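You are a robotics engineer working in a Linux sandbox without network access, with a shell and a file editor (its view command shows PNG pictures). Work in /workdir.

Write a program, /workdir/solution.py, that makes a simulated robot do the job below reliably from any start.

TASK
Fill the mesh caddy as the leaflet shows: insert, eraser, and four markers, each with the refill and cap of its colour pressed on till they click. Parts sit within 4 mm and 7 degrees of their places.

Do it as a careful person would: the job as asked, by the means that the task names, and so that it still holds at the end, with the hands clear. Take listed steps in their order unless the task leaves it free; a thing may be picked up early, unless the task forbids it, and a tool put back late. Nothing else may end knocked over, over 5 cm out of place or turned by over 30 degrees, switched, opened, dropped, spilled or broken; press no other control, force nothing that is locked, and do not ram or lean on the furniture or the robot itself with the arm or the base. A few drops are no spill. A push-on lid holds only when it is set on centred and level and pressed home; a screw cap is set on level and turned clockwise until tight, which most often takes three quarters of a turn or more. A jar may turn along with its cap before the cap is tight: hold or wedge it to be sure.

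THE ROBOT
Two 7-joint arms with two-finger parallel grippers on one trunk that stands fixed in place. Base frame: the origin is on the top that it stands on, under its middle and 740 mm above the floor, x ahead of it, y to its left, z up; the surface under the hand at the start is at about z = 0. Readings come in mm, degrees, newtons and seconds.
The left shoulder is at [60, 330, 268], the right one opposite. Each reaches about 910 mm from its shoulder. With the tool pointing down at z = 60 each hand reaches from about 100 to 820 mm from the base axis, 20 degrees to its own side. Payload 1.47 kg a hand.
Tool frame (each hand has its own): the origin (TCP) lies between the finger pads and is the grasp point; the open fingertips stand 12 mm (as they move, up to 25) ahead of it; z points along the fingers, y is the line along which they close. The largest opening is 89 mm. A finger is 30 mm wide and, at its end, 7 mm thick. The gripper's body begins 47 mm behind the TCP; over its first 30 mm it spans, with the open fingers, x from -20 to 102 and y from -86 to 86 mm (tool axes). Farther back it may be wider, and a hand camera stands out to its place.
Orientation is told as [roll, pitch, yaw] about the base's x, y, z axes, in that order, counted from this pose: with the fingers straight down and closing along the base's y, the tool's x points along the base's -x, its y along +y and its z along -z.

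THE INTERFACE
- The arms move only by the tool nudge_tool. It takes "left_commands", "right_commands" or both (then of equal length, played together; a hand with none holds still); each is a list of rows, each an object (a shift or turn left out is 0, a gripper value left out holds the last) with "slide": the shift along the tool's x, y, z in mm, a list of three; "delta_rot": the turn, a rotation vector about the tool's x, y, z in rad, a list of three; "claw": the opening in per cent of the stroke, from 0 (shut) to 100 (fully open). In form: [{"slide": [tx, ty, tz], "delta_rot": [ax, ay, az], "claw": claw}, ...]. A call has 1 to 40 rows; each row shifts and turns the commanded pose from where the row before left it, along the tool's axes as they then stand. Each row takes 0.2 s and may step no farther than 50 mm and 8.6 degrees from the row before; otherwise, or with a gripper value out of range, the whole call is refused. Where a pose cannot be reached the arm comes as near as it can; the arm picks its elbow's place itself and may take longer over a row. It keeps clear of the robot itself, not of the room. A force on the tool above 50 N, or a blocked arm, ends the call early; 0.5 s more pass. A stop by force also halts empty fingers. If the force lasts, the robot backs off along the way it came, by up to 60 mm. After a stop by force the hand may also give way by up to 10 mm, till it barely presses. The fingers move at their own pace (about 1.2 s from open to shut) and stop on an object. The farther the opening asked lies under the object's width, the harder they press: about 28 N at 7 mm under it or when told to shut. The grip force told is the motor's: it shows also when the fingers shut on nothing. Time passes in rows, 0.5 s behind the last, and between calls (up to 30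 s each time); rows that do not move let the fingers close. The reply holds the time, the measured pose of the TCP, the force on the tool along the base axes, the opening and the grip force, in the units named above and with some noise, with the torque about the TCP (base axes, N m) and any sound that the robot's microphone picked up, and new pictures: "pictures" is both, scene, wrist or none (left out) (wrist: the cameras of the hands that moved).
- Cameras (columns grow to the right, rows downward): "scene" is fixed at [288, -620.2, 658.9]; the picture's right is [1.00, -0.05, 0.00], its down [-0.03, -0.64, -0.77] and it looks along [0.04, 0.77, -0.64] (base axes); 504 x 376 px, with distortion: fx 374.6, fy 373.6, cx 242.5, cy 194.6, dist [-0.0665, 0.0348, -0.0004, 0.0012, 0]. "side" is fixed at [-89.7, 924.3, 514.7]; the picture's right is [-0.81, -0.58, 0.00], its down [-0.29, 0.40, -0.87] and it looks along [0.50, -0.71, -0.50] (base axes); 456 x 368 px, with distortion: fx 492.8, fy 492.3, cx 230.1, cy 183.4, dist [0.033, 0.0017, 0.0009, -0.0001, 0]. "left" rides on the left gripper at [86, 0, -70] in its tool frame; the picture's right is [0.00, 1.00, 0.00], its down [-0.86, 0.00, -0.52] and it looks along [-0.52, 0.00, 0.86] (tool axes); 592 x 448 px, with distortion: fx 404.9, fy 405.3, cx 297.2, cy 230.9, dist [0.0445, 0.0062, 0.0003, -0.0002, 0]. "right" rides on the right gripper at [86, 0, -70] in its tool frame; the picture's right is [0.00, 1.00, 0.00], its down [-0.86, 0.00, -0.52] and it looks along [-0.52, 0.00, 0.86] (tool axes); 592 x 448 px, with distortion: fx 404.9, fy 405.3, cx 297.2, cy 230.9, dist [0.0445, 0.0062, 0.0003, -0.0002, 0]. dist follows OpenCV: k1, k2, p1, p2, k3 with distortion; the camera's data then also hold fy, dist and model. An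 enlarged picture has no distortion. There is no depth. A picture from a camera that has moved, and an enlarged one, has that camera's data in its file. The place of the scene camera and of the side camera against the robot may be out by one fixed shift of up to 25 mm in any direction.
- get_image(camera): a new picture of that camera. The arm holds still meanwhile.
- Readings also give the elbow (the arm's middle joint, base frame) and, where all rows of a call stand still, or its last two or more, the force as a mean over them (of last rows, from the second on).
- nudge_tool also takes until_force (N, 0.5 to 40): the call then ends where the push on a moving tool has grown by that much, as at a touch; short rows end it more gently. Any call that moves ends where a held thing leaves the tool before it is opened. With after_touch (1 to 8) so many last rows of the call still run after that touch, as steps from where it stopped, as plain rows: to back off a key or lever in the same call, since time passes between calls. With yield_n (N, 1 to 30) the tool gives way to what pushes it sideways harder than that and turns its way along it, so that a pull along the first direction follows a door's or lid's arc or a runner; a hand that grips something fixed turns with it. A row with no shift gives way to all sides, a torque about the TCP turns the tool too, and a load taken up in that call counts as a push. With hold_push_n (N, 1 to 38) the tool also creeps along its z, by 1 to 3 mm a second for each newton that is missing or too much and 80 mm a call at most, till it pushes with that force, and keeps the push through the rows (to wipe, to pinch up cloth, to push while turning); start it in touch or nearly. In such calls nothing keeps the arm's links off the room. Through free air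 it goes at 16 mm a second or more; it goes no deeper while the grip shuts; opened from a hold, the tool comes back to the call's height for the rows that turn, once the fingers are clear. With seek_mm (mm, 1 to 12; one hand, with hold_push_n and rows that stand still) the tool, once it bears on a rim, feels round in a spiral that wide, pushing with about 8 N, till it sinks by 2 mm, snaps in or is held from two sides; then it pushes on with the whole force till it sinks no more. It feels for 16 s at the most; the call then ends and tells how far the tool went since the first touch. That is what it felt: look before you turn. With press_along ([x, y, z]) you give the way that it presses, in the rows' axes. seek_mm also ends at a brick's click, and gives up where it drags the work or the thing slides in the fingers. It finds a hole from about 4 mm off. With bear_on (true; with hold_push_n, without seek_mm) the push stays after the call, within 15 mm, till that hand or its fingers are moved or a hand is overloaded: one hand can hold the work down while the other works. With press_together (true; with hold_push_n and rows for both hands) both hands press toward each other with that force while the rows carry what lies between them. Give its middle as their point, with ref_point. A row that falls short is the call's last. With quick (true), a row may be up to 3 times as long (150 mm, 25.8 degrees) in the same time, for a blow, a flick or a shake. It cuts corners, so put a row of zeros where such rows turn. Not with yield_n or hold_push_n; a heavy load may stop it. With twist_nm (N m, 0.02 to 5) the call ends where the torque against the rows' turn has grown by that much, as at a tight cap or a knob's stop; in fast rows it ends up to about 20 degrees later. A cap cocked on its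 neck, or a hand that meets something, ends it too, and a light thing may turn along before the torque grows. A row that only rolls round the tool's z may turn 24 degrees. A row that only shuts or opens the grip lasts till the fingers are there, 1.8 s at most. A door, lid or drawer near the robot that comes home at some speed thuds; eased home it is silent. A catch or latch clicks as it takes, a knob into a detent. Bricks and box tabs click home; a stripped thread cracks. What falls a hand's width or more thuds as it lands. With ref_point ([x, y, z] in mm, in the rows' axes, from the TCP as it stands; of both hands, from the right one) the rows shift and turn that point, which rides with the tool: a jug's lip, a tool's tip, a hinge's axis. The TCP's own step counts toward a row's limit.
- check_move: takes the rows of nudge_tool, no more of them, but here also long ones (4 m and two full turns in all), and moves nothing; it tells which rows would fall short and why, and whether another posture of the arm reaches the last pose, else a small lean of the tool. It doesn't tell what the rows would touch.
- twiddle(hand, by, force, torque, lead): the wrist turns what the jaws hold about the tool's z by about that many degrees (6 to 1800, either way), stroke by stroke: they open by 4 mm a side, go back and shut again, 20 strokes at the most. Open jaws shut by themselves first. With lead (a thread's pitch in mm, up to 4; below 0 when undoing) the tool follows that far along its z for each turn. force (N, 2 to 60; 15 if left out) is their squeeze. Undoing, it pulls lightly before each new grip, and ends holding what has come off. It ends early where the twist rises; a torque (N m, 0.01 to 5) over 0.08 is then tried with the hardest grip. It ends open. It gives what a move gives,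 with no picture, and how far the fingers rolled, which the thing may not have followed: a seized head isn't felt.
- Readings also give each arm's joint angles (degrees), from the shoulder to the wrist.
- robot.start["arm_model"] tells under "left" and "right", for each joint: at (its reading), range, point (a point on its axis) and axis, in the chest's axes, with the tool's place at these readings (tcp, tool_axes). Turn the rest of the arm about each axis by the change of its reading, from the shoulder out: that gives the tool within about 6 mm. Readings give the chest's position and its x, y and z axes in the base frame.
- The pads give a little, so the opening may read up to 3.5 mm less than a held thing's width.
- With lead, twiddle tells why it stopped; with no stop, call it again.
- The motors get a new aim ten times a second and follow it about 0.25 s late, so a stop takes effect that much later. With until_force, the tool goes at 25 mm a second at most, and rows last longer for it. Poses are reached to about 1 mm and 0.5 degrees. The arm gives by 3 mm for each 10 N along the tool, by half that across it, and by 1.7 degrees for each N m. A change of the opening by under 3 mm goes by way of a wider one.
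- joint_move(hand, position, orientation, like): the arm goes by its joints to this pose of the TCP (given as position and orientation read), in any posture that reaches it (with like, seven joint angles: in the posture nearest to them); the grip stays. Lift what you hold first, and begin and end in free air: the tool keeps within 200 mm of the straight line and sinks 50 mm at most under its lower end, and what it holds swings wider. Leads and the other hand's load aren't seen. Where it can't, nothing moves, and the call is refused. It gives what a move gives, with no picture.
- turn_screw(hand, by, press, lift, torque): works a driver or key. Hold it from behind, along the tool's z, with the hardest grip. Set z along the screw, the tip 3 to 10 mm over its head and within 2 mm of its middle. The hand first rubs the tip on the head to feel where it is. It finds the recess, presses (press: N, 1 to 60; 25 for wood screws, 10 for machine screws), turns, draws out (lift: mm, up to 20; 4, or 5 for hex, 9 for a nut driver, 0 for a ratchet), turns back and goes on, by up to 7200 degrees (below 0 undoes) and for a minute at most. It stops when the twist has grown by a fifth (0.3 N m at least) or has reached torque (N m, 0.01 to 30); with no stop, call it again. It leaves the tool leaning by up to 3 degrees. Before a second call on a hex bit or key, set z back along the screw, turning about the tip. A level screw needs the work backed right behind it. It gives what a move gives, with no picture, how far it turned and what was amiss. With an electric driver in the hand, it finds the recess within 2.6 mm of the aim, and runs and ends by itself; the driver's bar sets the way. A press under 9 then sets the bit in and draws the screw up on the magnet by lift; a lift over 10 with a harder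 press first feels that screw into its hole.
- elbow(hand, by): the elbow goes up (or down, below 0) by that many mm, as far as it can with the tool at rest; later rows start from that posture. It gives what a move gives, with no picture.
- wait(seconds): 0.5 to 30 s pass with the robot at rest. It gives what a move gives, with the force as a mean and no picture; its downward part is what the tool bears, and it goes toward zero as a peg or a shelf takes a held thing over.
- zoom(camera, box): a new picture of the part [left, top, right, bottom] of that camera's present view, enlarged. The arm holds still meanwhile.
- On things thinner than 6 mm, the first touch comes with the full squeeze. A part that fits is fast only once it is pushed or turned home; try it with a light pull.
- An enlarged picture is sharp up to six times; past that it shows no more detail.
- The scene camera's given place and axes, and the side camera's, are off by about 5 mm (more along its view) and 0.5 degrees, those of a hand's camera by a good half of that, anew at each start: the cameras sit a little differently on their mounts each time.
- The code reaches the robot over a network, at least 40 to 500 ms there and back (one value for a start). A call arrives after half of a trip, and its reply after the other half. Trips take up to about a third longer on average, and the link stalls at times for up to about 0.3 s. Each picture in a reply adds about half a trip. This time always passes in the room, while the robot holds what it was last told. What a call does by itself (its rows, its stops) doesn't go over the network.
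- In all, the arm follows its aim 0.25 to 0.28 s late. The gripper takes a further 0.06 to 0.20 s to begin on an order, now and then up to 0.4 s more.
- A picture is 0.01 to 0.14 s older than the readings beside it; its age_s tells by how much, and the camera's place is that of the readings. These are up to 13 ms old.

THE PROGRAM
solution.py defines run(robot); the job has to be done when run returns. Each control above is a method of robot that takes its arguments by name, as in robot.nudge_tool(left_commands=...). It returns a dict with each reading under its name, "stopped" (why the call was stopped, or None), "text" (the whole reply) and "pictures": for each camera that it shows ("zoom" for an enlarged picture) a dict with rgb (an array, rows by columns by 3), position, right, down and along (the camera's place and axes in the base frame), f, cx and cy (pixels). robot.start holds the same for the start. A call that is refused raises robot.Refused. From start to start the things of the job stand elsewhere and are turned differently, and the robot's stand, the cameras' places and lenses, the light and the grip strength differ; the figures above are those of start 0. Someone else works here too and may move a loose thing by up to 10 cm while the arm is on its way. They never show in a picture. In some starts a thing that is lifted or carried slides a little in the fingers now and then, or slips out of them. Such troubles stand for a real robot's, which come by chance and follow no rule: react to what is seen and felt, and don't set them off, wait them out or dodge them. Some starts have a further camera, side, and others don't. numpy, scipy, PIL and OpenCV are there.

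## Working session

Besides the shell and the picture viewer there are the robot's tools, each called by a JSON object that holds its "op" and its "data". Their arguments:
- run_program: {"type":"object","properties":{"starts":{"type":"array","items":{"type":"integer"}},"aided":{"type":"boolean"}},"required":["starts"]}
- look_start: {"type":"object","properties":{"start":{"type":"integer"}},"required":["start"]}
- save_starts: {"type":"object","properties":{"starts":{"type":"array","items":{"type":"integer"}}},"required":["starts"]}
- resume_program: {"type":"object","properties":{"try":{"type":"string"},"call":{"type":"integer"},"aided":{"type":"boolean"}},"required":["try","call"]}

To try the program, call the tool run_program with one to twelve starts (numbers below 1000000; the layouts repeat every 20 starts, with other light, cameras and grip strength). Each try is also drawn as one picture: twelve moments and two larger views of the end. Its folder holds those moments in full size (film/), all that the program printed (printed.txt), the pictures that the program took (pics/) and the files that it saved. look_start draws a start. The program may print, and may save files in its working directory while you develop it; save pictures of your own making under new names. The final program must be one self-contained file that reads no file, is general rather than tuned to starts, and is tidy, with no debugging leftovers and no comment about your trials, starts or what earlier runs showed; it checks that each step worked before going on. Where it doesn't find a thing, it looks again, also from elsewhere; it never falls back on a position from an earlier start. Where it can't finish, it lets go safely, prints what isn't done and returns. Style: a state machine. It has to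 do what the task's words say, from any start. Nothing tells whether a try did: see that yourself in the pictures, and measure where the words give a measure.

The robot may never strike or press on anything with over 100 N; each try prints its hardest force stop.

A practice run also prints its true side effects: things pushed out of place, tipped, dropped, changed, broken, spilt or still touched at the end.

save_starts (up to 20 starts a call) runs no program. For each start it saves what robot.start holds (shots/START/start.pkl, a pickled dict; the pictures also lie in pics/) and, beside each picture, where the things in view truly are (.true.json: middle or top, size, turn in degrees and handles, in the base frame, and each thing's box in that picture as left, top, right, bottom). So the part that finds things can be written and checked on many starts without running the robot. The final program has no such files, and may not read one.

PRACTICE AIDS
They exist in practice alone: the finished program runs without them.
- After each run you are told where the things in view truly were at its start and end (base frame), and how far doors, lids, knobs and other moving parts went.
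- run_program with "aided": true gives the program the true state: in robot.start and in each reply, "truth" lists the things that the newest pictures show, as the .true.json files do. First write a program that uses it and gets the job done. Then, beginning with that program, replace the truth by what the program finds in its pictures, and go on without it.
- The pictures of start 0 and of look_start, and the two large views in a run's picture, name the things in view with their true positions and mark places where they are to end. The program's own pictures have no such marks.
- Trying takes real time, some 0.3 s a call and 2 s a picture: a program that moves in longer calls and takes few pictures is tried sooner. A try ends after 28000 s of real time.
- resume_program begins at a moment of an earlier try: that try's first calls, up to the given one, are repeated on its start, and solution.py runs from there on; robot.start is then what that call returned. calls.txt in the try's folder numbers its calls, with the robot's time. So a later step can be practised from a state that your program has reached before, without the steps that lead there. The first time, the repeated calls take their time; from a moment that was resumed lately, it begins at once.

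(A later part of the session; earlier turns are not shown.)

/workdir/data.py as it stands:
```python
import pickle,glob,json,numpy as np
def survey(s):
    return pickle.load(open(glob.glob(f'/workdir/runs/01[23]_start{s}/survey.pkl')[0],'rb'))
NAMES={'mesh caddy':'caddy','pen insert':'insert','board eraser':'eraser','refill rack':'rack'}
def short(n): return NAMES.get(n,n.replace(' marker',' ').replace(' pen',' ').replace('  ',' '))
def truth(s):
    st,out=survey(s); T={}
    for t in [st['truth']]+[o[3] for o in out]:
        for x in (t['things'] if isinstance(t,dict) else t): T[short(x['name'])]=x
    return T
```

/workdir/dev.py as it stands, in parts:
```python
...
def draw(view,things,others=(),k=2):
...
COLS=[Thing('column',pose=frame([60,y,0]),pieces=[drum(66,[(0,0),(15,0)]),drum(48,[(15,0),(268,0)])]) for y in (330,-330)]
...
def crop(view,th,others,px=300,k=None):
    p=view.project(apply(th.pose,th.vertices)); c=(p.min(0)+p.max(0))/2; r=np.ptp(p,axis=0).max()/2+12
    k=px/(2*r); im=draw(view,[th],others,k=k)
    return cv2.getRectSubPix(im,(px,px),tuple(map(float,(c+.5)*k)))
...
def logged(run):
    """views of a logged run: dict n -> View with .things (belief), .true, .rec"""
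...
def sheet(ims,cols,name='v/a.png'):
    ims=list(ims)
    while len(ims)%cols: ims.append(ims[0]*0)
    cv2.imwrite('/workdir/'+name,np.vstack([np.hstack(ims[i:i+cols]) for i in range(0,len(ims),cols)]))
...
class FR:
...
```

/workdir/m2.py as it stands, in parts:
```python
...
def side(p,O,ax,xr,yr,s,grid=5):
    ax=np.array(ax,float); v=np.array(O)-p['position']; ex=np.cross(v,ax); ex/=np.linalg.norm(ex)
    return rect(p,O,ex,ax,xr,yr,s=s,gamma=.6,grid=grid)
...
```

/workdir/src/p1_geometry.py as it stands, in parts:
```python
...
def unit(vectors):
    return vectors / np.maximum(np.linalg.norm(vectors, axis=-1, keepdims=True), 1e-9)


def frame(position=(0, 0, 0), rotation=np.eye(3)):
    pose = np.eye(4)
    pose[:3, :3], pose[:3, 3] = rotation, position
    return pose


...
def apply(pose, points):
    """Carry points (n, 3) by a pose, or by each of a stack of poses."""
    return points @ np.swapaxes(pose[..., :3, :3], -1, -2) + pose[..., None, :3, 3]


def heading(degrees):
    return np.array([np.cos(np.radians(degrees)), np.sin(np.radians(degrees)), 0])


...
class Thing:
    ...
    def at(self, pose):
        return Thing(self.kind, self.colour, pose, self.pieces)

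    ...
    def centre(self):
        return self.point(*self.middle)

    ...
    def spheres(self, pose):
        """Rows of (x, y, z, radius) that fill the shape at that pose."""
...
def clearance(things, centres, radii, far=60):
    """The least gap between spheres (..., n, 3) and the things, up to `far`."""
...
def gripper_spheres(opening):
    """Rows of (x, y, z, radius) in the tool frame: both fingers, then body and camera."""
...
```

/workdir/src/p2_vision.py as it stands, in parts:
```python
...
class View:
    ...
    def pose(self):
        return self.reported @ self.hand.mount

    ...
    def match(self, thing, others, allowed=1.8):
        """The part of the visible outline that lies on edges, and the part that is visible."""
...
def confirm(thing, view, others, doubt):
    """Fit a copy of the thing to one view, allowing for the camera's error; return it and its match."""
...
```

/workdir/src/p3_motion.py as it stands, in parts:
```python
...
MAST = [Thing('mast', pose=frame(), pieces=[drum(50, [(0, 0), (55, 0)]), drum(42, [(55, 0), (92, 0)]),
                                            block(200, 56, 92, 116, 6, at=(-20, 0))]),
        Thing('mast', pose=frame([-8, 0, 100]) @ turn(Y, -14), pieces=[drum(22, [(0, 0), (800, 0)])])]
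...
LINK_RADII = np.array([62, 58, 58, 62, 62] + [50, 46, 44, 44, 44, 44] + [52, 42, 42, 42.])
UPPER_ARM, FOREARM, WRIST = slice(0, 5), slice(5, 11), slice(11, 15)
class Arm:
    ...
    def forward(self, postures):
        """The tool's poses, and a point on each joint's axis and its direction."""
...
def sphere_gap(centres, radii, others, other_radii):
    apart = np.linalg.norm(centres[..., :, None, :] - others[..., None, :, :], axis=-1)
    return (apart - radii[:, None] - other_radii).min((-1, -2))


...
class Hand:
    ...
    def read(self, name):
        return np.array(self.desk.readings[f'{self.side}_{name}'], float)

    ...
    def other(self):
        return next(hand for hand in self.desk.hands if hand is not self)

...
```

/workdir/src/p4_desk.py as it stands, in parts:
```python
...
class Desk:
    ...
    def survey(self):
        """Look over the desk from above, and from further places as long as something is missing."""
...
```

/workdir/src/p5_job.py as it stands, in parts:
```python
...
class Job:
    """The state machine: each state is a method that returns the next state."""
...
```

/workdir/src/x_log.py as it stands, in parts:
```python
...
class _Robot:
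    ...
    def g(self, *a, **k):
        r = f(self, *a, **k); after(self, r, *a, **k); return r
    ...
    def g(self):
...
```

```bash
cd /workdir && cat > /tmp/j2.py <<'E'
exec(open('/workdir/dev.py').read())
np.set_printoptions(linewidth=200,suppress=True)
def comps(h,postures,spheres,oq):
    tools,links=h.arm.links(postures); hand,radii=apply(tools,spheres[:,:3]),spheres[:,3]
    outer=np.concatenate([links[:,5:],hand],1); orad=np.r_[LINK_RADII[5:],radii]
    f=lambda th,c,r: clearance(th,c,r,300)
    ol=h.other.arm.links(oq[None])[1]
    return np.c_[f([h.arm.column],links[:,5:],LINK_RADII[5:]),f([h.arm.column],hand,radii),f(MAST,outer,orad),f(MAST,links[:,:5],LINK_RADII[:5]),f([h.other.arm.column],outer,orad),
      sphere_gap(outer[:,5:],orad[5:],links[:,:3],LINK_RADII[:3]-8),sphere_gap(hand,radii,links[:,FOREARM],LINK_RADII[FOREARM]),sphere_gap(outer,orad,ol,LINK_RADII)]
R=[]
for run in sorted(glob.glob('/workdir/runs/020_start*')):
    start,snaps,moves=pickle.load(open(f'{run}/snaps.pkl','rb'))
    r=FR(); r.start={**start,**snaps[0]['readings']}; job=Job(r); H={h.side:h for h in job.desk.hands}
    for n,k,b,a in moves:
        h=H[k['hand']]; q0=np.array(b[k['hand']+'_joint angles']); q1=np.array(k['like'])
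        Q=np.linspace(q0,q1,25); c=comps(h,Q,gripper_spheres(b[k['hand']+'_width']),np.array(b[h.other.side+'_joint angles']))
        T=h.arm.forward(Q)[0]; tr=T[:,:3,3]; ch=unit(tr[-1]-tr[0]); sw=np.linalg.norm(tr-tr[0]-np.outer((tr-tr[0])@ch,ch),axis=1).max()
        R.append(dict(run=run.split('start')[-1],n=n,ok=a is not None,h=k['hand'][0],q0=q0,q1=q1,got=a and np.array(a[k['hand']+'_joint angles']),c=c,swing=sw,sink=min(tr[0,2],tr[-1,2])-tr[:,2].min(),
              held=b[k['hand']+'_grasp_force']>5,tilt=np.degrees(np.arccos(-T[:,2,2])),dt=a and a['clock']-b['clock'],pos=tr[-1]))
pickle.dump(R,open('/tmp/R.pkl','wb'))
ok=[r for r in R if r['ok']]; print(len(ok),len(R))
print('cols: own col(link,hand), mast(outer,upper), other col, own upper, forearm, other arm')
E=np.array([r['c'][-1] for r in ok]); print('accepted end: 5 lowest'); print(np.sort(E,0)[:5].round())
print('J6 sign changes, accepted:')
for r in [r for r in ok if r['q0'][5]*r['q1'][5]<0 or abs(r['q1'][5])<20][:22]: print(r['run'],r['n'],r['h'],r['held'],r['q0'].round().astype(int),r['q1'].round().astype(int),'dev',np.abs(r['got']-r['q1']).max().round(),'tilt',r['tilt'][[0,-1]].round(),r['tilt'].max().round(),'dt',round(r['dt'],1))
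print('refused far from contact')
for r in [r for r in R if not r['ok'] and r['c'].min()>90 and r['c'][:,7].min()>150][::4]: print(r['run'],r['n'],r['h'],r['held'],r['q0'].round().astype(int),r['q1'].round().astype(int),'tilt',r['tilt'][[0,-1]].round(),r['tilt'].max().round(),round(r['swing']),round(r['sink']))
E
python3 /tmp/j2.py
```

```text
1385 1570
cols: own col(link,hand), mast(outer,upper), other col, own upper, forearm, other arm
accepted end: 5 lowest
[[69. 35. 33. 31. 63. 30. 51. 55.]
 [86. 41. 36. 51. 63. 36. 52. 58.]
 [95. 43. 48. 54. 79. 41. 53. 61.]
 [95. 44. 70. 56. 85. 42. 54. 66.]
 [99. 45. 70. 62. 85. 42. 56. 68.]]
J6 sign changes, accepted:
0 201 r True [ 59   0   1 120 -74  28 -68] [  55   -6    0  137 -128   16  -44] dev 2.0 tilt [57. 60.] 62.0 dt 2.1
1 134 l False [ 37  -1   1 108 -13  47  93] [ 31  -2  -5 125 -54  -9  51] dev 1.0 tilt [28. 63.] 63.0 dt 1.8
1 141 l False [  -1   24    1  138 -106  -69   10] [ 28  -2  11 120 -70 -13 -60] dev 7.0 tilt [65. 66.] 66.0 dt 4.3
1 142 l False [ 22  -1  18 119 -75 -13 -55] [  20   -8   23  117  -29   42 -117] dev 2.0 tilt [66. 39.] 66.0 dt 1.9
1 608 r False [ 25  -2   6 108 -47  31   3] [-12 -25  24 128 -98 -26   3] dev 1.0 tilt [55. 69.] 76.0 dt 1.9
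1 625 r True [ 78 -40 -25 142 106 -28 -56] [ 76 -31 -15 138  70 -18 -29] dev 1.0 tilt [63. 77.] 77.0 dt 4.1
1 626 r True [ 77 -31 -15 138  70 -18 -30] [ 75 -26 -11 137  47   4 -19] dev 0.0 tilt [78. 66.] 78.0 dt 1.6
1 668 l False [ 46  -9   0 137  12  36 -21] [-25 -35  16 151 -67 -24  38] dev 3.0 tilt [18. 71.] 71.0 dt 2.8
1 674 l False [ -93  -57   31  161 -137  -59   79] [-18 -20  15 145 -80   0  78] dev 1.0 tilt [20. 55.] 57.0 dt 2.3
1 675 l False [-18 -20  15 145 -80  -1  78] [ 56   0   0 123 -22  56  82] dev 10.0 tilt [54. 18.] 54.0 dt 2.4
1 685 l False [  4  -9  12 115 -54  25 130] [ -48  -33   25  134 -103  -27  108] dev 1.0 tilt [61. 66.] 76.0 dt 1.9
1 693 l False [ -98  -55   34  152 -145  -68   91] [-23 -30  18 150 -86 -17  93] dev 4.0 tilt [14. 59.] 59.0 dt 3.2
1 694 l False [-19 -30  15 150 -88 -15  95] [ 55  -6   0 130 -22  52  98] dev 3.0 tilt [59. 18.] 60.0 dt 2.9
1 703 l False [  48   13    0  103    7   80 -149] [-26 -25  17 134 -72   4 -30] dev 3.0 tilt [18. 69.] 69.0 dt 3.4
1 704 l False [-23 -25  15 134 -74   5 -29] [ -64  -42   26  148 -113  -35   25] dev 2.0 tilt [69. 52.] 71.0 dt 2.0
1 709 l False [-100  -53   33  152 -142  -62   68] [-19 -28  15 143 -82 -14  64] dev 4.0 tilt [19. 65.] 65.0 dt 2.7
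1 710 l False [-18 -28  14 144 -78 -13  60] [ 53  -6   0 132 -19  46  66] dev 3.0 tilt [65. 17.] 65.0 dt 2.8
1 719 l False [ 50  13   0 103  -5  81 155] [-27 -22  17 125 -78  -2 118] dev 1.0 tilt [18. 76.] 76.0 dt 2.7
1 727 l False [ -52  -34   20  134 -103  -25   93] [  1 -18  10 128 -62  15  95] dev 1.0 tilt [69. 64.] 75.0 dt 1.8
1 737 l False [  48   13   -1  104    7   80 -149] [-35 -26  16 127 -77  -1 -32] dev 1.0 tilt [18. 78.] 78.0 dt 3.5
1 743 l False [-104  -54   31  151 -138  -67   74] [-30 -29  15 141 -79 -11  70] dev 2.0 tilt [20. 68.] 68.0 dt 2.3
1 744 l False [-29 -29  14 142 -77 -10  68] [ 53  -6   0 132 -19  46  66] dev 3.0 tilt [68. 17.] 68.0 dt 3.1
refused far from contact
0 198 r True [  51   35    4   80   28   75 -112] [ 54  -6   0 137 125  17  46] tilt [30. 60.] 64.0 99 0
1 624 r True [ 78 -40 -25 142 106 -28 -56] [  76  -32  -12  137   54   16 -108] tilt [63. 66.] 75.0 60 0
1 624 r True [ 78 -40 -25 142 106 -28 -56] [ 63 -24 -13 147  53  14 -26] tilt [63. 50.] 68.0 53 0
1 624 r True [ 78 -40 -25 142 106 -28 -56] [ 70 -32 -15 134  53  16 -11] tilt [63. 70.] 77.0 51 0
1 624 r True [ 78 -40 -25 142 106 -28 -56] [  68  -25  -18  140   53   15 -109] tilt [63. 58.] 71.0 53 0
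1 624 r True [ 78 -40 -25 142 106 -28 -56] [ 57 -25 -13 140  52  18 -35] tilt [63. 56.] 71.0 57 0
1 624 r True [ 78 -40 -25 142 106 -28 -56] [ 79 -27 -17 136  68   2 -27] tilt [63. 70.] 73.0 34 0
1 624 r True [ 78 -40 -25 142 106 -28 -56] [ 66 -33 -18 142  71  10 -48] tilt [63. 69.] 72.0 30 0
1 624 r True [ 78 -40 -25 142 106 -28 -56] [ 76 -27 -17 150  70  -4 -41] tilt [63. 57.] 65.0 25 0
1 624 r True [ 78 -40 -25 142 106 -28 -56] [ 71 -28 -17 138  68  -3 -22] tilt [63. 70.] 72.0 25 0
1 625 r True [ 77 -31 -15 138  70 -18 -30] [ 51 -15   0 135   0  60 -23] tilt [78.  0.] 78.0 112 0
10 196 l True [-12  -9  24 123 130 -41  35] [  5 -20  13 129  97   4  55] tilt [48. 70.] 70.0 38 0
12 198 l True [  27    4  -17  110 -131  -34  -19] [ 43   3 -12 107 -93   6 -26] tilt [47. 71.] 71.0 11 0
12 198 l True [  27    4  -17  110 -131  -34  -19] [ 62   5 -10 113 -86  19 -38] tilt [47. 62.] 63.0 44 0
12 198 l True [  27    4  -17  110 -131  -34  -19] [ 46   7  -6 126 -91  21 -31] tilt [47. 51.] 54.0 45 0
9 245 l True [  25   -4  -15  121 -121  -29  -11] [ 53   3  -8 116 -74  27 -24] tilt [52. 58.] 62.0 41 0
```

```bash
cd /workdir && cat > /tmp/j3.py <<'E'
exec(open('/workdir/dev.py').read())
np.set_printoptions(linewidth=200,suppress=True)
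R=pickle.load(open('/tmp/R.pkl','rb'))
st,_=survey(0); r=FR(); r.start=st; H={h.side[0]:h for h in Job(r).desk.hands}
ang=lambda a,b: np.degrees(np.arccos(np.clip(np.sum(a*b,-1),-1,1)))
rows=[]
for r in R:
    if not r['held'] or r['c'][:,[0,1,2,5]].min()<50 or r['c'][:,7].min()<120: continue
    Q=np.linspace(r['q0'],r['q1'],41); T=H[r['h']].arm.forward(Q)[0]; g=T[:,2,:3]
    arc=unit(np.linspace(g[0],g[-1],60))
    dev=ang(g[:,None],arc[None]).min(1).max()
    rows.append((r['ok'],ang(g[0],g[-1]),ang(g,g[0]).max(),dev,(ang(g,g[0])+ang(g,g[-1])).max()-ang(g[0],g[-1]),r['tilt'].max()-r['tilt'][[0,-1]].max(),r['tilt'].max(),r['tilt'][0],r['tilt'][-1],r['dt'] or 0))
A=np.array(rows,float); print('ok, g start-end, max from start, dev from arc, excess, tilt over ends, tiltmax, t0,t1,dt')
no=A[A[:,0]==0]; ok=A[A[:,0]==1]; print(len(ok),len(no))
print(no[np.argsort(no[:,2])][::max(1,len(no)//16)].round())
print(ok[np.argsort(-ok[:,2])][:12].round()); print(ok[np.argsort(-ok[:,3])][:5].round())
E
python3 /tmp/j3.py
```

```text
ok, g start-end, max from start, dev from arc, excess, tilt over ends, tiltmax, t0,t1,dt
267 65
[[ 0.  0.  6.  6. 11.  5. 69. 63. 64.  0.]
 [ 0.  8.  8.  4.  5.  3. 70. 63. 67.  0.]
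 [ 0. 11. 11.  5.  4.  3. 72. 63. 68.  0.]
 [ 0.  7. 13.  6. 12.  6. 76. 63. 70.  0.]
 [ 0. 15. 15.  1.  0.  0. 78. 63. 78.  0.]
 [ 0. 16. 16.  5.  3.  1. 77. 63. 75.  0.]
 [ 0. 19. 19.  2.  0.  0. 70. 52. 70.  0.]
 [ 0. 19. 19.  5.  3.  2. 65. 63. 57.  0.]
 [ 0. 21. 21. 12. 11.  8. 71. 63. 56.  0.]
 [ 0. 24. 24.  4.  1.  0. 78. 78. 59.  0.]
 [ 0. 25. 25.  4.  2.  0. 71. 47. 71.  0.]
 [ 0. 27. 27.  5.  3.  1. 74. 47. 74.  0.]
 [ 0. 30. 30.  2.  0.  0. 89. 63. 89.  0.]
 [ 0. 39. 40. 11.  7.  1. 86. 47. 86.  0.]
 [ 0. 61. 61. 10.  3.  3. 66. 63. 59.  0.]
 [ 0. 78. 78. 25. 12.  8. 71. 63. 51.  0.]
 [ 0. 78. 96. 56. 57.  0. 78. 78.  0.  0.]]
[[ 1. 90. 90. 38. 22.  0. 50. 50. 40.  6.]
 [ 1. 90. 90. 46. 32.  0. 50. 50. 40.  5.]
 [ 1. 90. 90. 46. 31.  0. 50. 50. 40.  5.]
 [ 1. 90. 90. 44. 29.  0. 50. 50. 40.  6.]
 [ 1. 90. 90. 43. 28.  0. 50. 40. 50.  5.]
 [ 1. 90. 90. 45. 31.  0. 60. 60. 30.  6.]
 [ 1. 90. 90. 43. 28.  0. 50. 40. 50.  5.]
 [ 1. 90. 90. 30. 15.  0. 60. 30. 60.  4.]
 [ 1. 90. 90. 43. 28.  0. 50. 50. 40.  5.]
 [ 1. 90. 90. 37. 22.  0. 50. 50. 40.  6.]
 [ 1. 90. 90. 42. 26.  0. 60. 60. 30.  6.]
 [ 1. 90. 90. 38. 23.  0. 50. 50. 40.  6.]]
[[ 1. 90. 90. 47. 33.  0. 60. 30. 60.  6.]
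 [ 1. 90. 90. 46. 32.  0. 50. 50. 40.  5.]
 [ 1. 90. 90. 46. 32.  0. 60. 30. 60.  6.]
 [ 1. 90. 90. 46. 31.  0. 50. 50. 40.  5.]
 [ 1. 90. 90. 45. 31.  0. 60. 60. 30.  6.]]
```

```bash
cd /workdir && cat > /tmp/j4.py <<'E'
import pickle,numpy as np
np.set_printoptions(linewidth=200,suppress=True)
R=pickle.load(open('/tmp/R.pkl','rb'))
print('cols: own col(link,hand), mast(outer,upper), other col, own upper, forearm, other arm')
def show(sel,col):
    seen=set()
    for r in sorted([r for r in R if sel(r['c'][-1])],key=lambda r:r['c'][-1][col]):
        key=(r['ok'],*(r['c'][-1]//6))
        if key in seen: continue
        seen.add(key); print('ok ' if r['ok'] else 'REF',r['run'],r['n'],'H' if r['held'] else '-',r['q1'].round().astype(int),r['c'][-1].round().astype(int))
show(lambda c:c[1]<48 or c[5]<48,5); print()
show(lambda c:c[7]<90,7)
E
python3 /tmp/j4.py | awk 'NR<24 || /^$/ {print; if ($0=="") f=1; next} f&&n++<22' | cut -c1-130; sed -n '/#543/,/#560/p' runs/020_start2/log.txt | grep -v REFUSED | cut -c1-260 | head
```

```text
cols: own col(link,hand), mast(outer,upper), other col, own upper, forearm, other arm
REF 1 668 - [-106  -57   35  159 -150  -75   86] [ 78  37 257 149 300  27  60 332]
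REF 2 427 - [ -37  -30    0  158 -166  -61  109] [ 65  34 260 164 300  27  72 468]
ok  2 430 - [ 93 -40 -35 160 150 -72 -73] [ 69  35 241 263 300  30  63 378]
REF 1 671 - [-103  -59   34  163 -144  -67   82] [ 65  39 239 130 300  33  67 318]
REF 1 757 - [ -94  -63   31  164 -147  -60   90] [ 61  40 192  87 300  34  73 282]
REF 1 791 - [ -99  -58   33  162 -145  -64   93] [ 68  42 227 118 300  35  70 312]
ok  2 651 H [  17    8  -21  139 -157  -74  -41] [154  43 229 263 300  36  62 501]
REF 1 774 - [-106  -54   37  162 -144  -66   87] [ 68  43 265 152 300  37  68 346]
REF 1 757 - [ -83  -61   32  159 -144  -76   87] [ 88  48 154  51 300  37  59 265]
REF 1 608 - [ -45  -51   35  155 -152  -72    3] [ 95  45 103  85 300  40  64 323]
ok  12 67 - [ 41 -59  35 154  22  93 147] [163  54 108 263 300  41  91 271]
REF 1 705 - [ -88  -55   28  165 -141  -59   67] [ 59  48 190  81 300  42  74 306]
ok  12 50 - [140 -38  -2 150  -2 103 147] [158  45  92 263 300  42  83 382]
ok  2 639 - [  19   27  -35  134 -168  -85  -12] [174  44 293 263 300  42  51 526]
REF 1 671 - [ -98  -58   32  160 -143  -71   83] [ 83  51 218 111 300  43  64 303]
ok  2 437 - [   9  -49    0  162    0   88 -121] [123  41 244 263 300  45  91 471]
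ok  1 610 - [ 91 -51 -35 155 152 -72 -85] [ 95  51 254 263 300  45  62 402]
ok  11 503 - [-61 -46   0 158   0  97   0] [124  45 164  74 300  66  92 378]
ok  6 579 - [ 32 -45   0 158  -5  96 -10] [127  46 239 263 300  68  94 432]

REF 2 509 - [76 41 -2 64 12 80 59] [282 300 171 148  51 307  96  34]
REF 2 518 - [76 28 -1 80 10 56 94] [297 300 183 173  72 296 106  34]
REF 2 525 - [ 76  20  -2  87  13  56 102] [300 300 190 192  68 290 106  45]
REF 2 497 - [72 14  1 96 17 56 78] [300 300 197 212  69 280 106  51]
REF 2 512 - [71 27  1 71 18 67 69] [295 300 206 187  83 303 102  53]
ok  2 509 - [77 39 -4 80 14 82 63] [289 300 172 152  63 296  94  55]
REF 2 512 - [70 19  3 86 18 72 80] [300 300 210 205  70 291  99  56]
ok  2 560 H [73 10  3 98  7 74 53] [300 300 188 221  85 278 101  58]
REF 2 557 H [73 35  0 70 10 73 60] [289 300 191 169  88 304 101  58]
ok  2 557 H [72 37  2 87 13 68 76] [292 300 185 166  63 290 101  61]
REF 2 494 - [72 41  0 62 10 88 42] [281 300 190 163  73 308  95  61]
REF 2 509 - [ 75  24  -2  91   8  66 104] [300 300 188 185  77 285 102  61]
REF 2 551 H [73 24 -2 87 15 70 87] [300 300 200 190  90 290 100  61]
REF 2 499 - [70 25  1 81 15 76 67] [300 300 209 195  80 295  97  64]
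REF 2 545 H [ 74  17   0 103  10  46 145] [300 300 185 202  78 270 116  65]
REF 2 518 - [73 32 -1 83 10 66 86] [294 300 192 174  79 294 102  65]
REF 2 494 - [ 74  18   0 103  10  46 144] [300 300 186 201  77 270 116  65]
ok  2 512 - [68 17  3 83 17 74 77] [300 300 219 213  92 293  98  66]
ok  2 508 - [75 35 -4 84 14 80 71] [293 300 170 165  79 293  95  68]
REF 2 545 H [71 36  0 70 13 82 55] [288 300 197 172  85 304  96  71]
ok  8 266 H [ 74  11   0 112 -50  50 -85] [299 300 185 221 134 258 108  71]
ok  2 530 - [71 37  0 70 13 82 55] [287 300 197 172  85 304  96  72]
ok  2 497 - [70 11  2 99 15 56 62] [300 300 205 224  88 276 108  74]
REF 2 545 H [71 32  0 77 15 76 68] [293 300 202 180  89 299  98  74]
#543 t=830.7 r=796 lift blue cap left w=22.3 F=[0.9,-0.4,0.7] lean=-15
    TEXT ] right_width: 89.0 right_grasp_force: 0.1 right_joint angles: [-87.1, -9.9, -2.6, 109.9, -0.6, 80.1, 117.3] right_elbow: [60.1, -330.9, 568.5] left joints allow a turn about the tool's z of: [0.0, 0.0] chest position: [0.1, 0.0, 268.0] chest axes: [[
  TROUBLE the left hand was held up
#545 t=834.5 r=801 recover blue cap left w=22.3 F=[-0.8,0.4,0.0]
#545 t=834.5 r=801 put_down blue cap left w=22.3 F=[-0.8,0.4,0.0]
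  TROUBLE the left arm finds no way to the work
#559 t=852.2 r=821 recover blue cap left w=22.3 F=[-0.1,-0.3,-0.2]
#559 t=852.2 r=821 carry blue cap left w=22.3 F=[-0.1,-0.3,-0.2]
    v87 hold 0.09 change [0.0,-0.0,0.0] before ERR[-1.4,0.3,0.2] tilt 0.1/1 after ERR[-1.3,0.2,0.2] tilt 0.1/1
    v87 refine blue barrel [0.83,0.32] [288.2,-55.5,51.6] ERR[-0.8,0.5,-0.4] tilt 0.0/0
```

```bash
cd /workdir && grep -h -E " hold [0-9]" runs/020_*/log.txt | awk '$3>1.0' | cut -c1-170 | head -20; echo; sed -n '/#696 /,/#720 /p' runs/020_start2/log.txt | cut -c1-190 | head -24; echo; sed -n '/#316 /,/#345 /p' runs/020_start5/log.txt | cut -c1-190 | head -20; sed -n '/#453 /,/TROUBLE/p' runs/020_start4/log.txt | cut -c1-190
```

```text
    v98 hold 2.62 change [-1.4,-2.1,0.8] before ERR[-0.4,-0.2,-3.1] tilt 0.1/1 after ERR[-0.9,-1.1,-1.0] tilt 0.8/1
    v65 hold 6.93 change [3.1,-0.5,-6.5] before ERR[-0.7,2.4,-0.3] tilt 0.2/7 after ERR[-0.2,1.0,-0.2] tilt 6.4/7
    v18 hold 7.17 change [-0.3,7.1,0.1] before ERR[-0.5,0.6,7.6] yaw -0.0 tilt 0 after ERR[-0.4,0.4,0.5] yaw -0.0 tilt 0
    v24 hold 4.16 change [-0.6,3.5,-0.4] before ERR[0.3,1.6,3.3] yaw -0.1 tilt 0 after ERR[0.6,0.8,-0.2] yaw -0.1 tilt 0
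    v31 hold 5.86 change [-0.0,5.8,-0.0] before ERR[0.3,0.9,5.9] yaw 0.0 tilt 0 after ERR[0.2,0.8,0.1] yaw 0.0 tilt 0
    v49 hold 5.44 change [1.1,0.6,-4.1] before ERR[0.6,1.1,-0.5] tilt 0.3/5 after ERR[-0.1,-0.8,-0.3] tilt 3.9/5
    v36 hold 3.94 change [1.6,0.2,-3.6] before ERR[1.2,1.8,-0.6] tilt 0.1/4 after ERR[0.5,1.3,-0.4] tilt 3.7/4


#316 t=586.9 r=456 carry black barrel left w=20.4 F=[-0.1,-0.1,-0.6]
    v59 hold 0.31 change [-0.2,-0.1,-0.1] before ERR[0.1,1.2,0.2] tilt 0.2/3 after ERR[0.3,1.2,0.4] tilt 0.2/3
    v59 refine insert [0.0,0.0] [461.7,115.0,30.0] ERR[0.7,2.0,-0.0] yaw -1.0 tilt 0
    v60 hold 0.16 change [-0.1,-0.0,-0.1] before ERR[0.1,1.9,0.5] tilt 0.2/3 after ERR[0.1,1.8,0.6] tilt 0.3/3
    v60 refine insert [0.74,0.07] [464.6,113.9,30.0] ERR[3.6,0.9,-0.0] yaw -3.4 tilt 0
#324 t=602.3 r=472 align black barrel left w=20.4 F=[0.8,0.4,-1.0] lean=-60
    v61 hold 0.06 change [-0.0,-0.0,-0.0] before ERR[0.2,1.1,0.6] tilt 0.2/3 after ERR[0.2,1.1,0.6] tilt 0.3/3
    v61 refine insert [0.31,0.25] [464.6,113.9,30.0] ERR[3.6,0.9,-0.0] yaw -3.4 tilt 0
  TROUBLE the insert is not where it was
#326 t=603.6 r=474 recover black barrel left w=20.4 F=[0.0,-0.3,-0.3]
#327 t=606.1 r=476 survey black barrel left w=20.4 F=[-0.1,-0.6,-0.6]
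    search 3 unknown []
#337 t=622.9 r=497 carry black barrel left w=20.4 F=[0.3,-0.2,0.3]
    v65 hold 6.93 change [3.1,-0.5,-6.5] before ERR[-0.7,2.4,-0.3] tilt 0.2/7 after ERR[-0.2,1.0,-0.2] tilt 6.4/7
  TROUBLE the black barrel has slid in the fingers
#346 t=640.2 r=515 recover black barrel left w=20.4 F=[0.1,0.2,0.0]
#346 t=640.2 r=515 carry black barrel left w=20.4 F=[0.1,0.2,0.0]
    v66 hold 0.06 change [0.0,0.0,-0.0] before ERR[-0.3,1.5,0.4] tilt 0.3/1 after ERR[-0.2,1.5,0.4] tilt 0.4/1
    v66 refine insert [0.0,0.0] [462.2,111.6,30.0] ERR[1.2,-1.4,-0.0] yaw -3.2 tilt 0
    v67 hold 0.15 change [0.0,-0.0,-0.0] before ERR[0.6,0.5,-0.1] tilt 0.4/1 after ERR[0.7,0.5,-0.1] tilt 0.4/1
#453 t=743.8 r=674 choose black refill right w=26.8 F=[0.8,-0.1,0.3]
#453 t=743.8 r=676 approach green cap right w=26.8 F=[0.8,-0.1,0.3]
    v78 gone ['green cap']
    search 1 unknown []
  TROUBLE the green cap is not where it was
```

```bash
cd /workdir && cat > /tmp/e.py <<'E'
exec(open('/workdir/dev.py').read())
ims=[]
for run in ('020_start2','020_start10','020_start7'):
    V=logged(run); vs=[v for v in V.values() if v.load and v.load.kind=='eraser'][:2]
    for v in vs:
        t=v.things['caddy']; others=[x for k,x in v.things.items() if k!='caddy']+MAST+COLS
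        tr,m=confirm(t,v,others,3); tt=v.true.get('caddy')
        print(run,v.rec['n'],np.round(m,2),np.round(v.match(t,others),2),t.centre.round(1),tt and tt.centre.round(1))
        ims.append(cv2.resize(draw(v,[t,v.load],others,k=1),(520,394)))
sheet(ims,3)
E
python3 /tmp/e.py
```

```text
020_start2 108 [0.64 0.44] [0.41 0.44] [329.1 -61.7  22.7] [327. -63.  22.]
020_start2 109 [0.23 0.26] [0.18 0.19] [332.4 -69.2  22.7] [327. -63.  22.]
020_start10 105 [0.45 0.36] [0.27 0.42] [382.4 -18.7  22.7] [381. -21.  22.]
020_start10 114 [0.32 0.42] [0.31 0.43] [382.2 -18.9  22.7] [381. -21.  22.]
020_start7 105 [0.79 0.2 ] [0.6 0.2] [277.5  17.7  22.7] [277.  17.  22.]
020_start7 106 [0.74 0.15] [0.55 0.14] [277.5  17.7  22.7] [277.  17.  22.]
```

View /workdir/v/a.png

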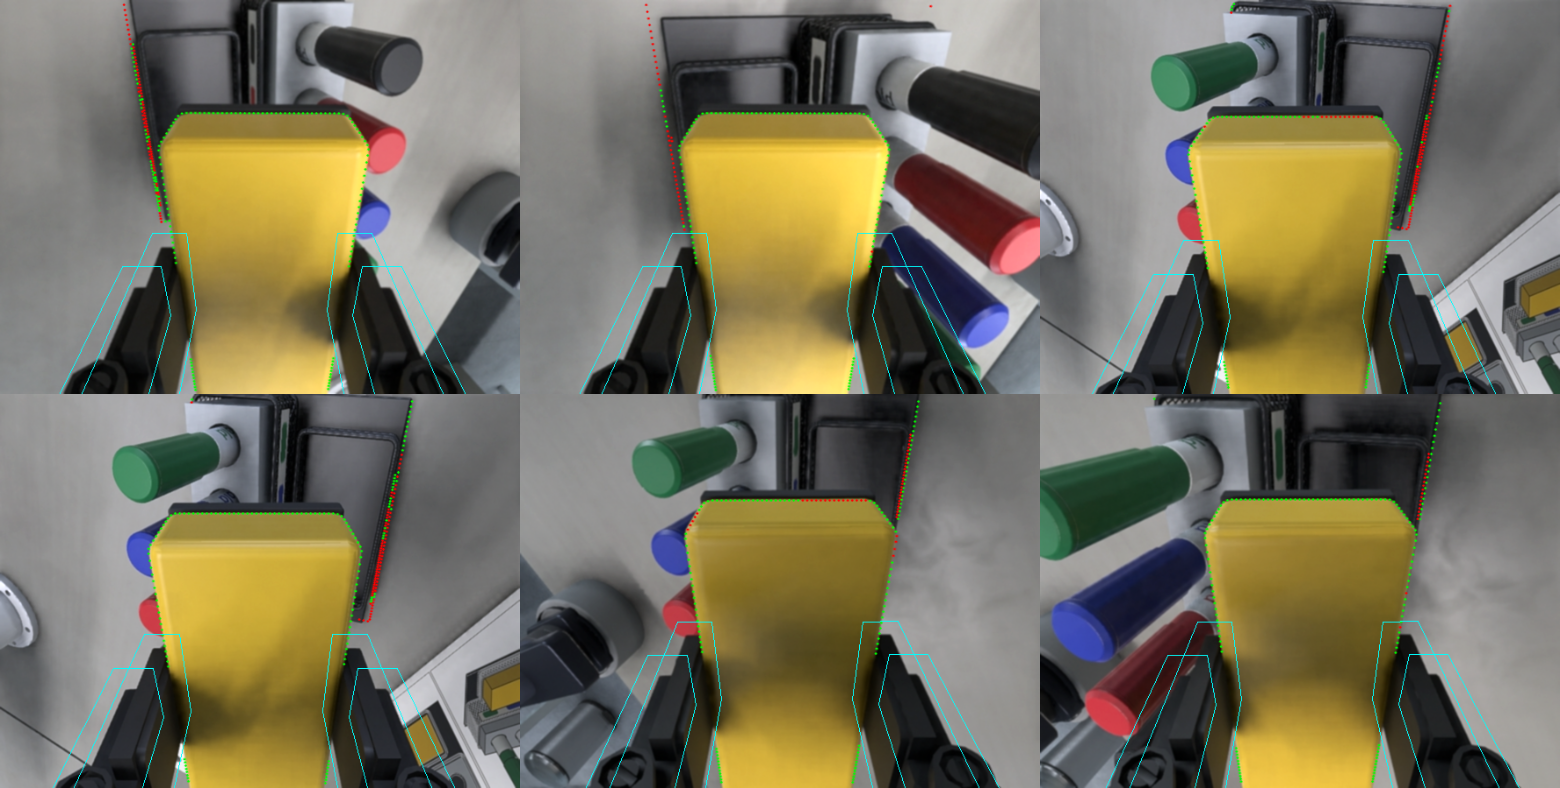

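```bash
cd /workdir && grep -H "refine caddy" runs/020_*/log.txt | sed 's/runs.020_//;s/.log.txt://' | awk '{k=$1; if (c[k]++<3) print $1,$2,$5,$7,$9}' | column -c 200; cat > /tmp/e.py <<'E'
exec(open('/workdir/dev.py').read())
ims=[]
for run,ns in (('020_start2',(103,104,105)),('020_start10',(100,101,102))):
    V=logged(run); t=V[ns[-1]+1].things['caddy']
    for n in ns:
        v=V[n]; others=[x for k,x in v.things.items() if k!='caddy']+MAST+COLS
        ims.append(crop(v,t,others,520))
sheet(ims,3)
E
python3 /tmp/e.py
```

```text
bash: column: command not found
```

View /workdir/v/a.png

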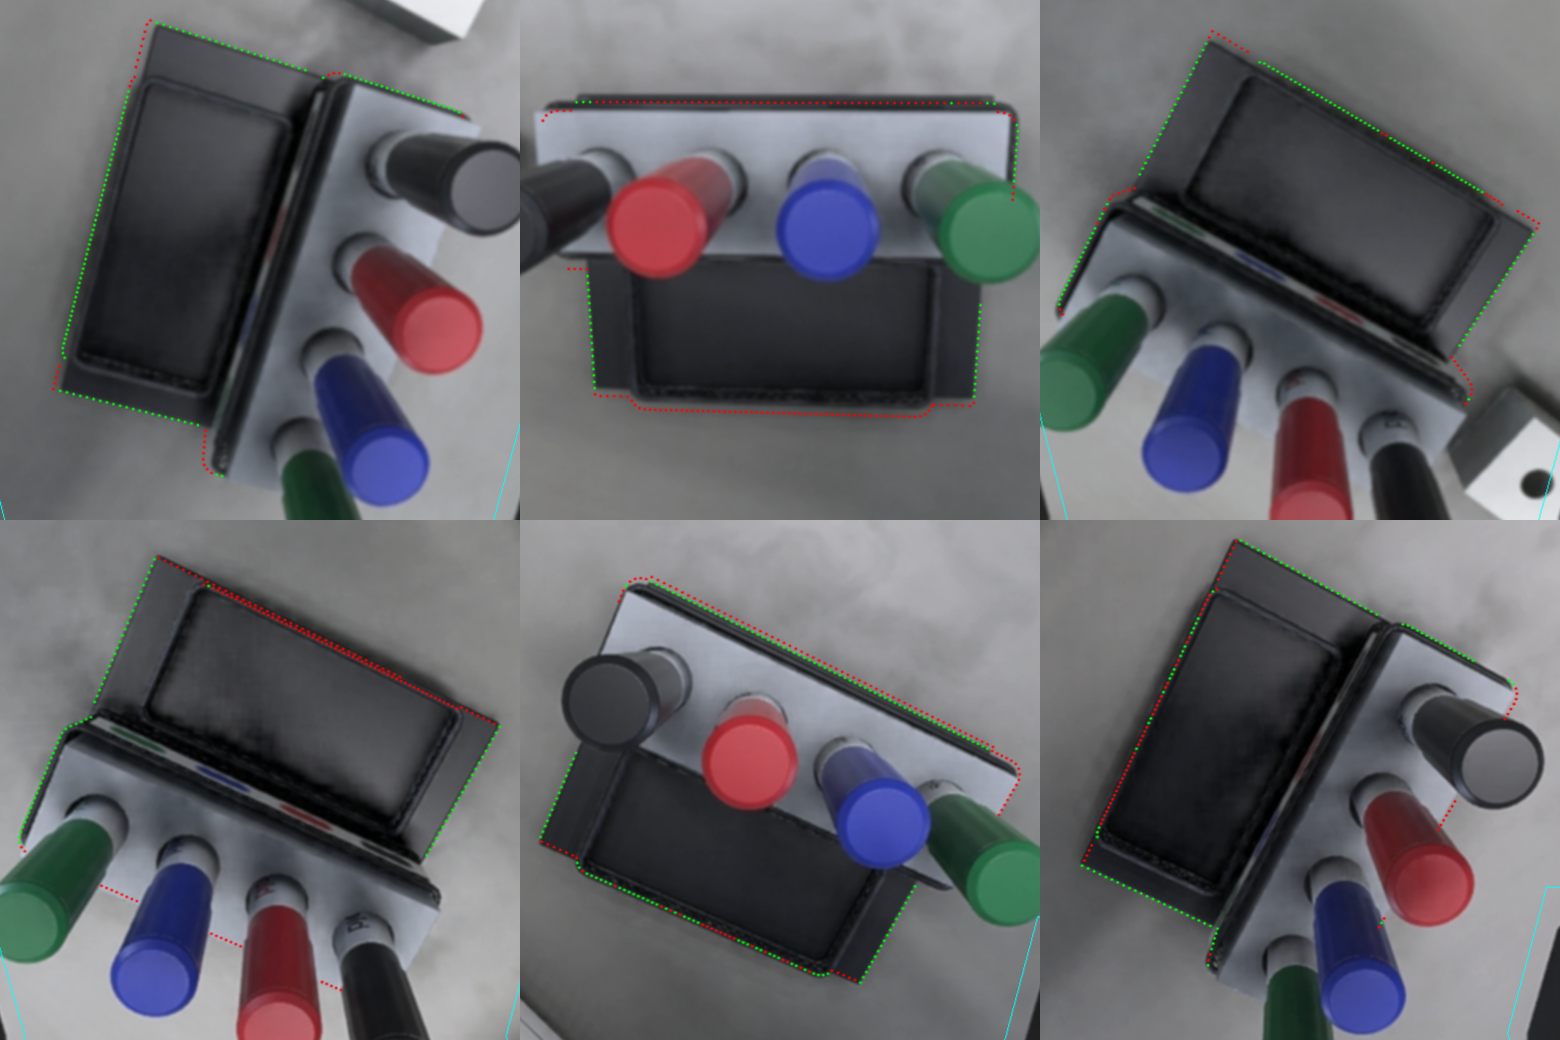

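```bash
cd /workdir && grep -H "refine caddy" runs/020_*/log.txt | sed 's/runs.020_//;s/.log.txt://' | awk '{k=$1; if (c[k]++<3) print $1,$2,$5,$7,$9}' | paste - - ; cat > /tmp/e.py <<'E'
exec(open('/workdir/dev.py').read())
for run in ('020_start2','020_start10'):
    V=logged(run); last=None
    for n,v in V.items():
        t=v.things.get('caddy')
        if t and (last is None or np.abs(t.pose-last).max()>.05) and n<116: print(run,n,v.hand.side,v.load and v.load.name,t.centre.round(1),round(np.degrees(np.arctan2(t.pose[1,0],t.pose[0,0])),1)); last=t.pose
E
python3 /tmp/e.py
```

```text
start0 v15 [0.89,1.0] ERR[-0.3,0.1,0.7] 0.7	start0 v102 [0.84,0.66] ERR[1.4,-0.2,0.7] 0.6
start1 v15 [0.94,1.0] ERR[-0.9,-0.9,0.7] 0.2	start1 v104 [0.76,0.65] ERR[0.6,0.1,0.7] 0.2
start1 v107 [0.95,0.83] ERR[0.5,0.3,0.7] 0.2	start10 v15 [0.81,1.0] ERR[0.5,0.4,0.7] 0.5
start10 v102 [0.72,0.66] ERR[-2.0,-0.5,0.7] -0.6	start10 v111 [0.72,0.67] ERR[-2.1,-0.4,0.7] -0.6
start11 v15 [0.96,1.0] ERR[-0.4,0.5,0.7] 0.1	start11 v102 [0.9,0.62] ERR[-0.5,0.4,0.7] 0.1
start12 v15 [0.94,1.0] ERR[-0.2,-0.9,0.7] -0.2	start12 v102 [0.93,0.82] ERR[0.3,-0.0,0.7] -0.4
start2 v15 [0.74,1.0] ERR[0.5,0.4,0.7] -0.3	start2 v105 [0.72,0.62] ERR[2.1,1.3,0.7] -0.4
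start2 v115 [0.97,0.82] ERR[-0.8,0.4,0.7] -0.4	start4 v15 [0.97,1.0] ERR[0.4,-1.2,0.7] 0.4
start4 v105 [0.96,0.54] ERR[0.3,-1.1,0.7] 0.4	start5 v15 [0.94,1.0] ERR[0.6,0.5,0.7] -0.5
start5 v26 [0.86,1.0] ERR[0.6,0.4,0.7] -0.4	start5 v120 [0.97,0.61] ERR[0.3,0.1,0.7] -0.4
start6 v15 [0.76,1.0] ERR[-0.2,0.9,0.7] 0.1	start6 v21 [0.74,1.0] ERR[-0.1,0.8,0.7] 0.1
start6 v27 [0.77,1.0] ERR[-0.2,1.0,0.7] 0.1	start7 v15 [0.99,1.0] ERR[0.3,0.0,0.7] 0.0
start7 v102 [0.79,0.67] ERR[0.5,0.7,0.7] 0.0	start8 v15 [0.87,1.0] ERR[0.1,-0.2,0.7] 0.4
start8 v102 [0.68,0.67] ERR[-1.2,-1.7,0.7] 0.4	start9 v15 [1.0,1.0] ERR[0.3,0.2,0.7] -0.2
start9 v102 [0.87,0.61] ERR[0.1,-1.2,0.7] -0.2	
020_start2 7 right None [328.1 -61.4  22.7] 104.6
020_start2 16 right None [327.5 -62.6  22.7] 104.7
020_start2 28 left None [325.8 -62.1  22.7] 104.5
020_start2 104 left None [328.9 -61.8  22.7] 104.5
020_start2 105 left None [326.1 -62.6  22.7] 104.5
020_start2 106 left None [329.1 -61.7  22.7] 104.6
020_start2 109 left eraser [332.4 -69.2  22.7] 105.1
020_start2 113 left None [327.2 -62.9  22.7] 104.6
020_start2 115 left None [329.7 -61.6  22.7] 104.8
020_start10 7 right None [383.7 -24.6  22.7] 108.4
020_start10 13 right None [381.1 -20.9  22.7] 108.6
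020_start10 16 right None [381.5 -20.6  22.7] 108.5
020_start10 28 right None [379.  -20.5  22.7] 107.4
020_start10 55 right green refill [381.5 -20.9  22.7] 108.6
020_start10 103 left None [379.  -21.5  22.7] 108.4
020_start10 104 left None [382.4 -18.7  22.7] 110.1
020_start10 109 left None [385.3 -33.9  22.7] 107.9
020_start10 110 left None [385.  -19.3  22.7] 108.5
020_start10 111 left None [380.5 -21.   22.7] 108.5
020_start10 112 left None [378.9 -21.4  22.7] 108.4
020_start10 113 left None [382.2 -18.9  22.7] 110.2
```

```bash
cd /workdir
cat > /tmp/e.py <<'E'
exec(open('/workdir/dev.py').read())
for s in (0,1,2,4,5,6,7,8,9,10,11,12):
    V=logged(f'020_start{s}'); out=[]
    for kind in ('insert','eraser'):
      for v in [v for v in V.values() if v.load and v.load.kind==kind and 'caddy' in v.things][:3]:
        t=v.things['caddy']; others=[x for k,x in v.things.items() if k!='caddy']+MAST+COLS
        tr,m=confirm(t,v,others,3)
        moved=[confirm(t.at(frame(25*heading(a))@t.pose),v,others,3)[1] for a in range(0,360,60)]
        out.append(f'{m.support:.2f}/{m.share:.2f}({max(x.support for x in moved):.1f})')
      out.append('|')
    print(s,*out)
E
OMP_NUM_THREADS=1 python3 /tmp/e.py
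```

```text
0 1.00/0.10(0.6) 1.00/0.24(0.7) 0.95/0.30(0.8) | 0.70/0.30(0.4) 1.00/0.09(0.8) 1.00/0.05(0.8) |
1 1.00/0.12(0.7) 1.00/0.25(0.7) 0.85/0.31(0.8) | |
2 1.00/0.36(0.6) 1.00/0.38(0.5) 0.99/0.53(0.7) | 0.64/0.44(0.5) 0.23/0.26(0.7) 0.35/0.41(0.5) |
4 1.00/0.31(0.7) 1.00/0.36(0.6) 1.00/0.32(0.7) | 0.65/0.22(0.3) 0.40/0.14(0.8) 0.21/0.13(0.7) |
5 1.00/0.09(0.8) 1.00/0.24(0.8) 0.90/0.30(0.7) | 0.70/0.41(0.7) 0.96/0.09(0.9) 1.00/0.06(0.5) |
6 1.00/0.36(0.5) 0.98/0.32(0.5) 0.98/0.35(0.5) | 0.91/0.37(0.8) 0.99/0.32(0.8) 0.95/0.39(0.8) |
7 1.00/0.35(0.8) 1.00/0.36(0.8) 0.98/0.32(0.7) | 0.79/0.20(0.7) 0.74/0.15(0.7) 0.81/0.05(0.8) |
8 0.95/0.22(0.5) 0.96/0.28(0.6) 0.80/0.34(0.7) | 0.66/0.45(0.5) 0.95/0.39(0.7) 0.62/0.39(0.6) |
9 1.00/0.11(1.0) 1.00/0.26(0.9) 0.99/0.31(0.8) | 0.57/0.44(0.6) 1.00/0.23(1.0) 0.95/0.11(1.0) |
10 0.97/0.38(0.7) 1.00/0.38(0.8) 0.98/0.54(0.7) | 0.45/0.36(0.5) 0.32/0.42(0.5) 0.36/0.41(0.5) |
11 1.00/0.30(0.5) 0.98/0.35(0.8) 0.99/0.31(0.8) | 0.76/0.20(0.4) 0.71/0.08(0.5) 0.26/0.08(0.7) |
12 0.99/0.28(0.1) 1.00/0.33(0.1) 1.00/0.35(0.1) | 0.73/0.33(0.0) 0.66/0.13(0.0) 0.65/0.06(0.4) |
```

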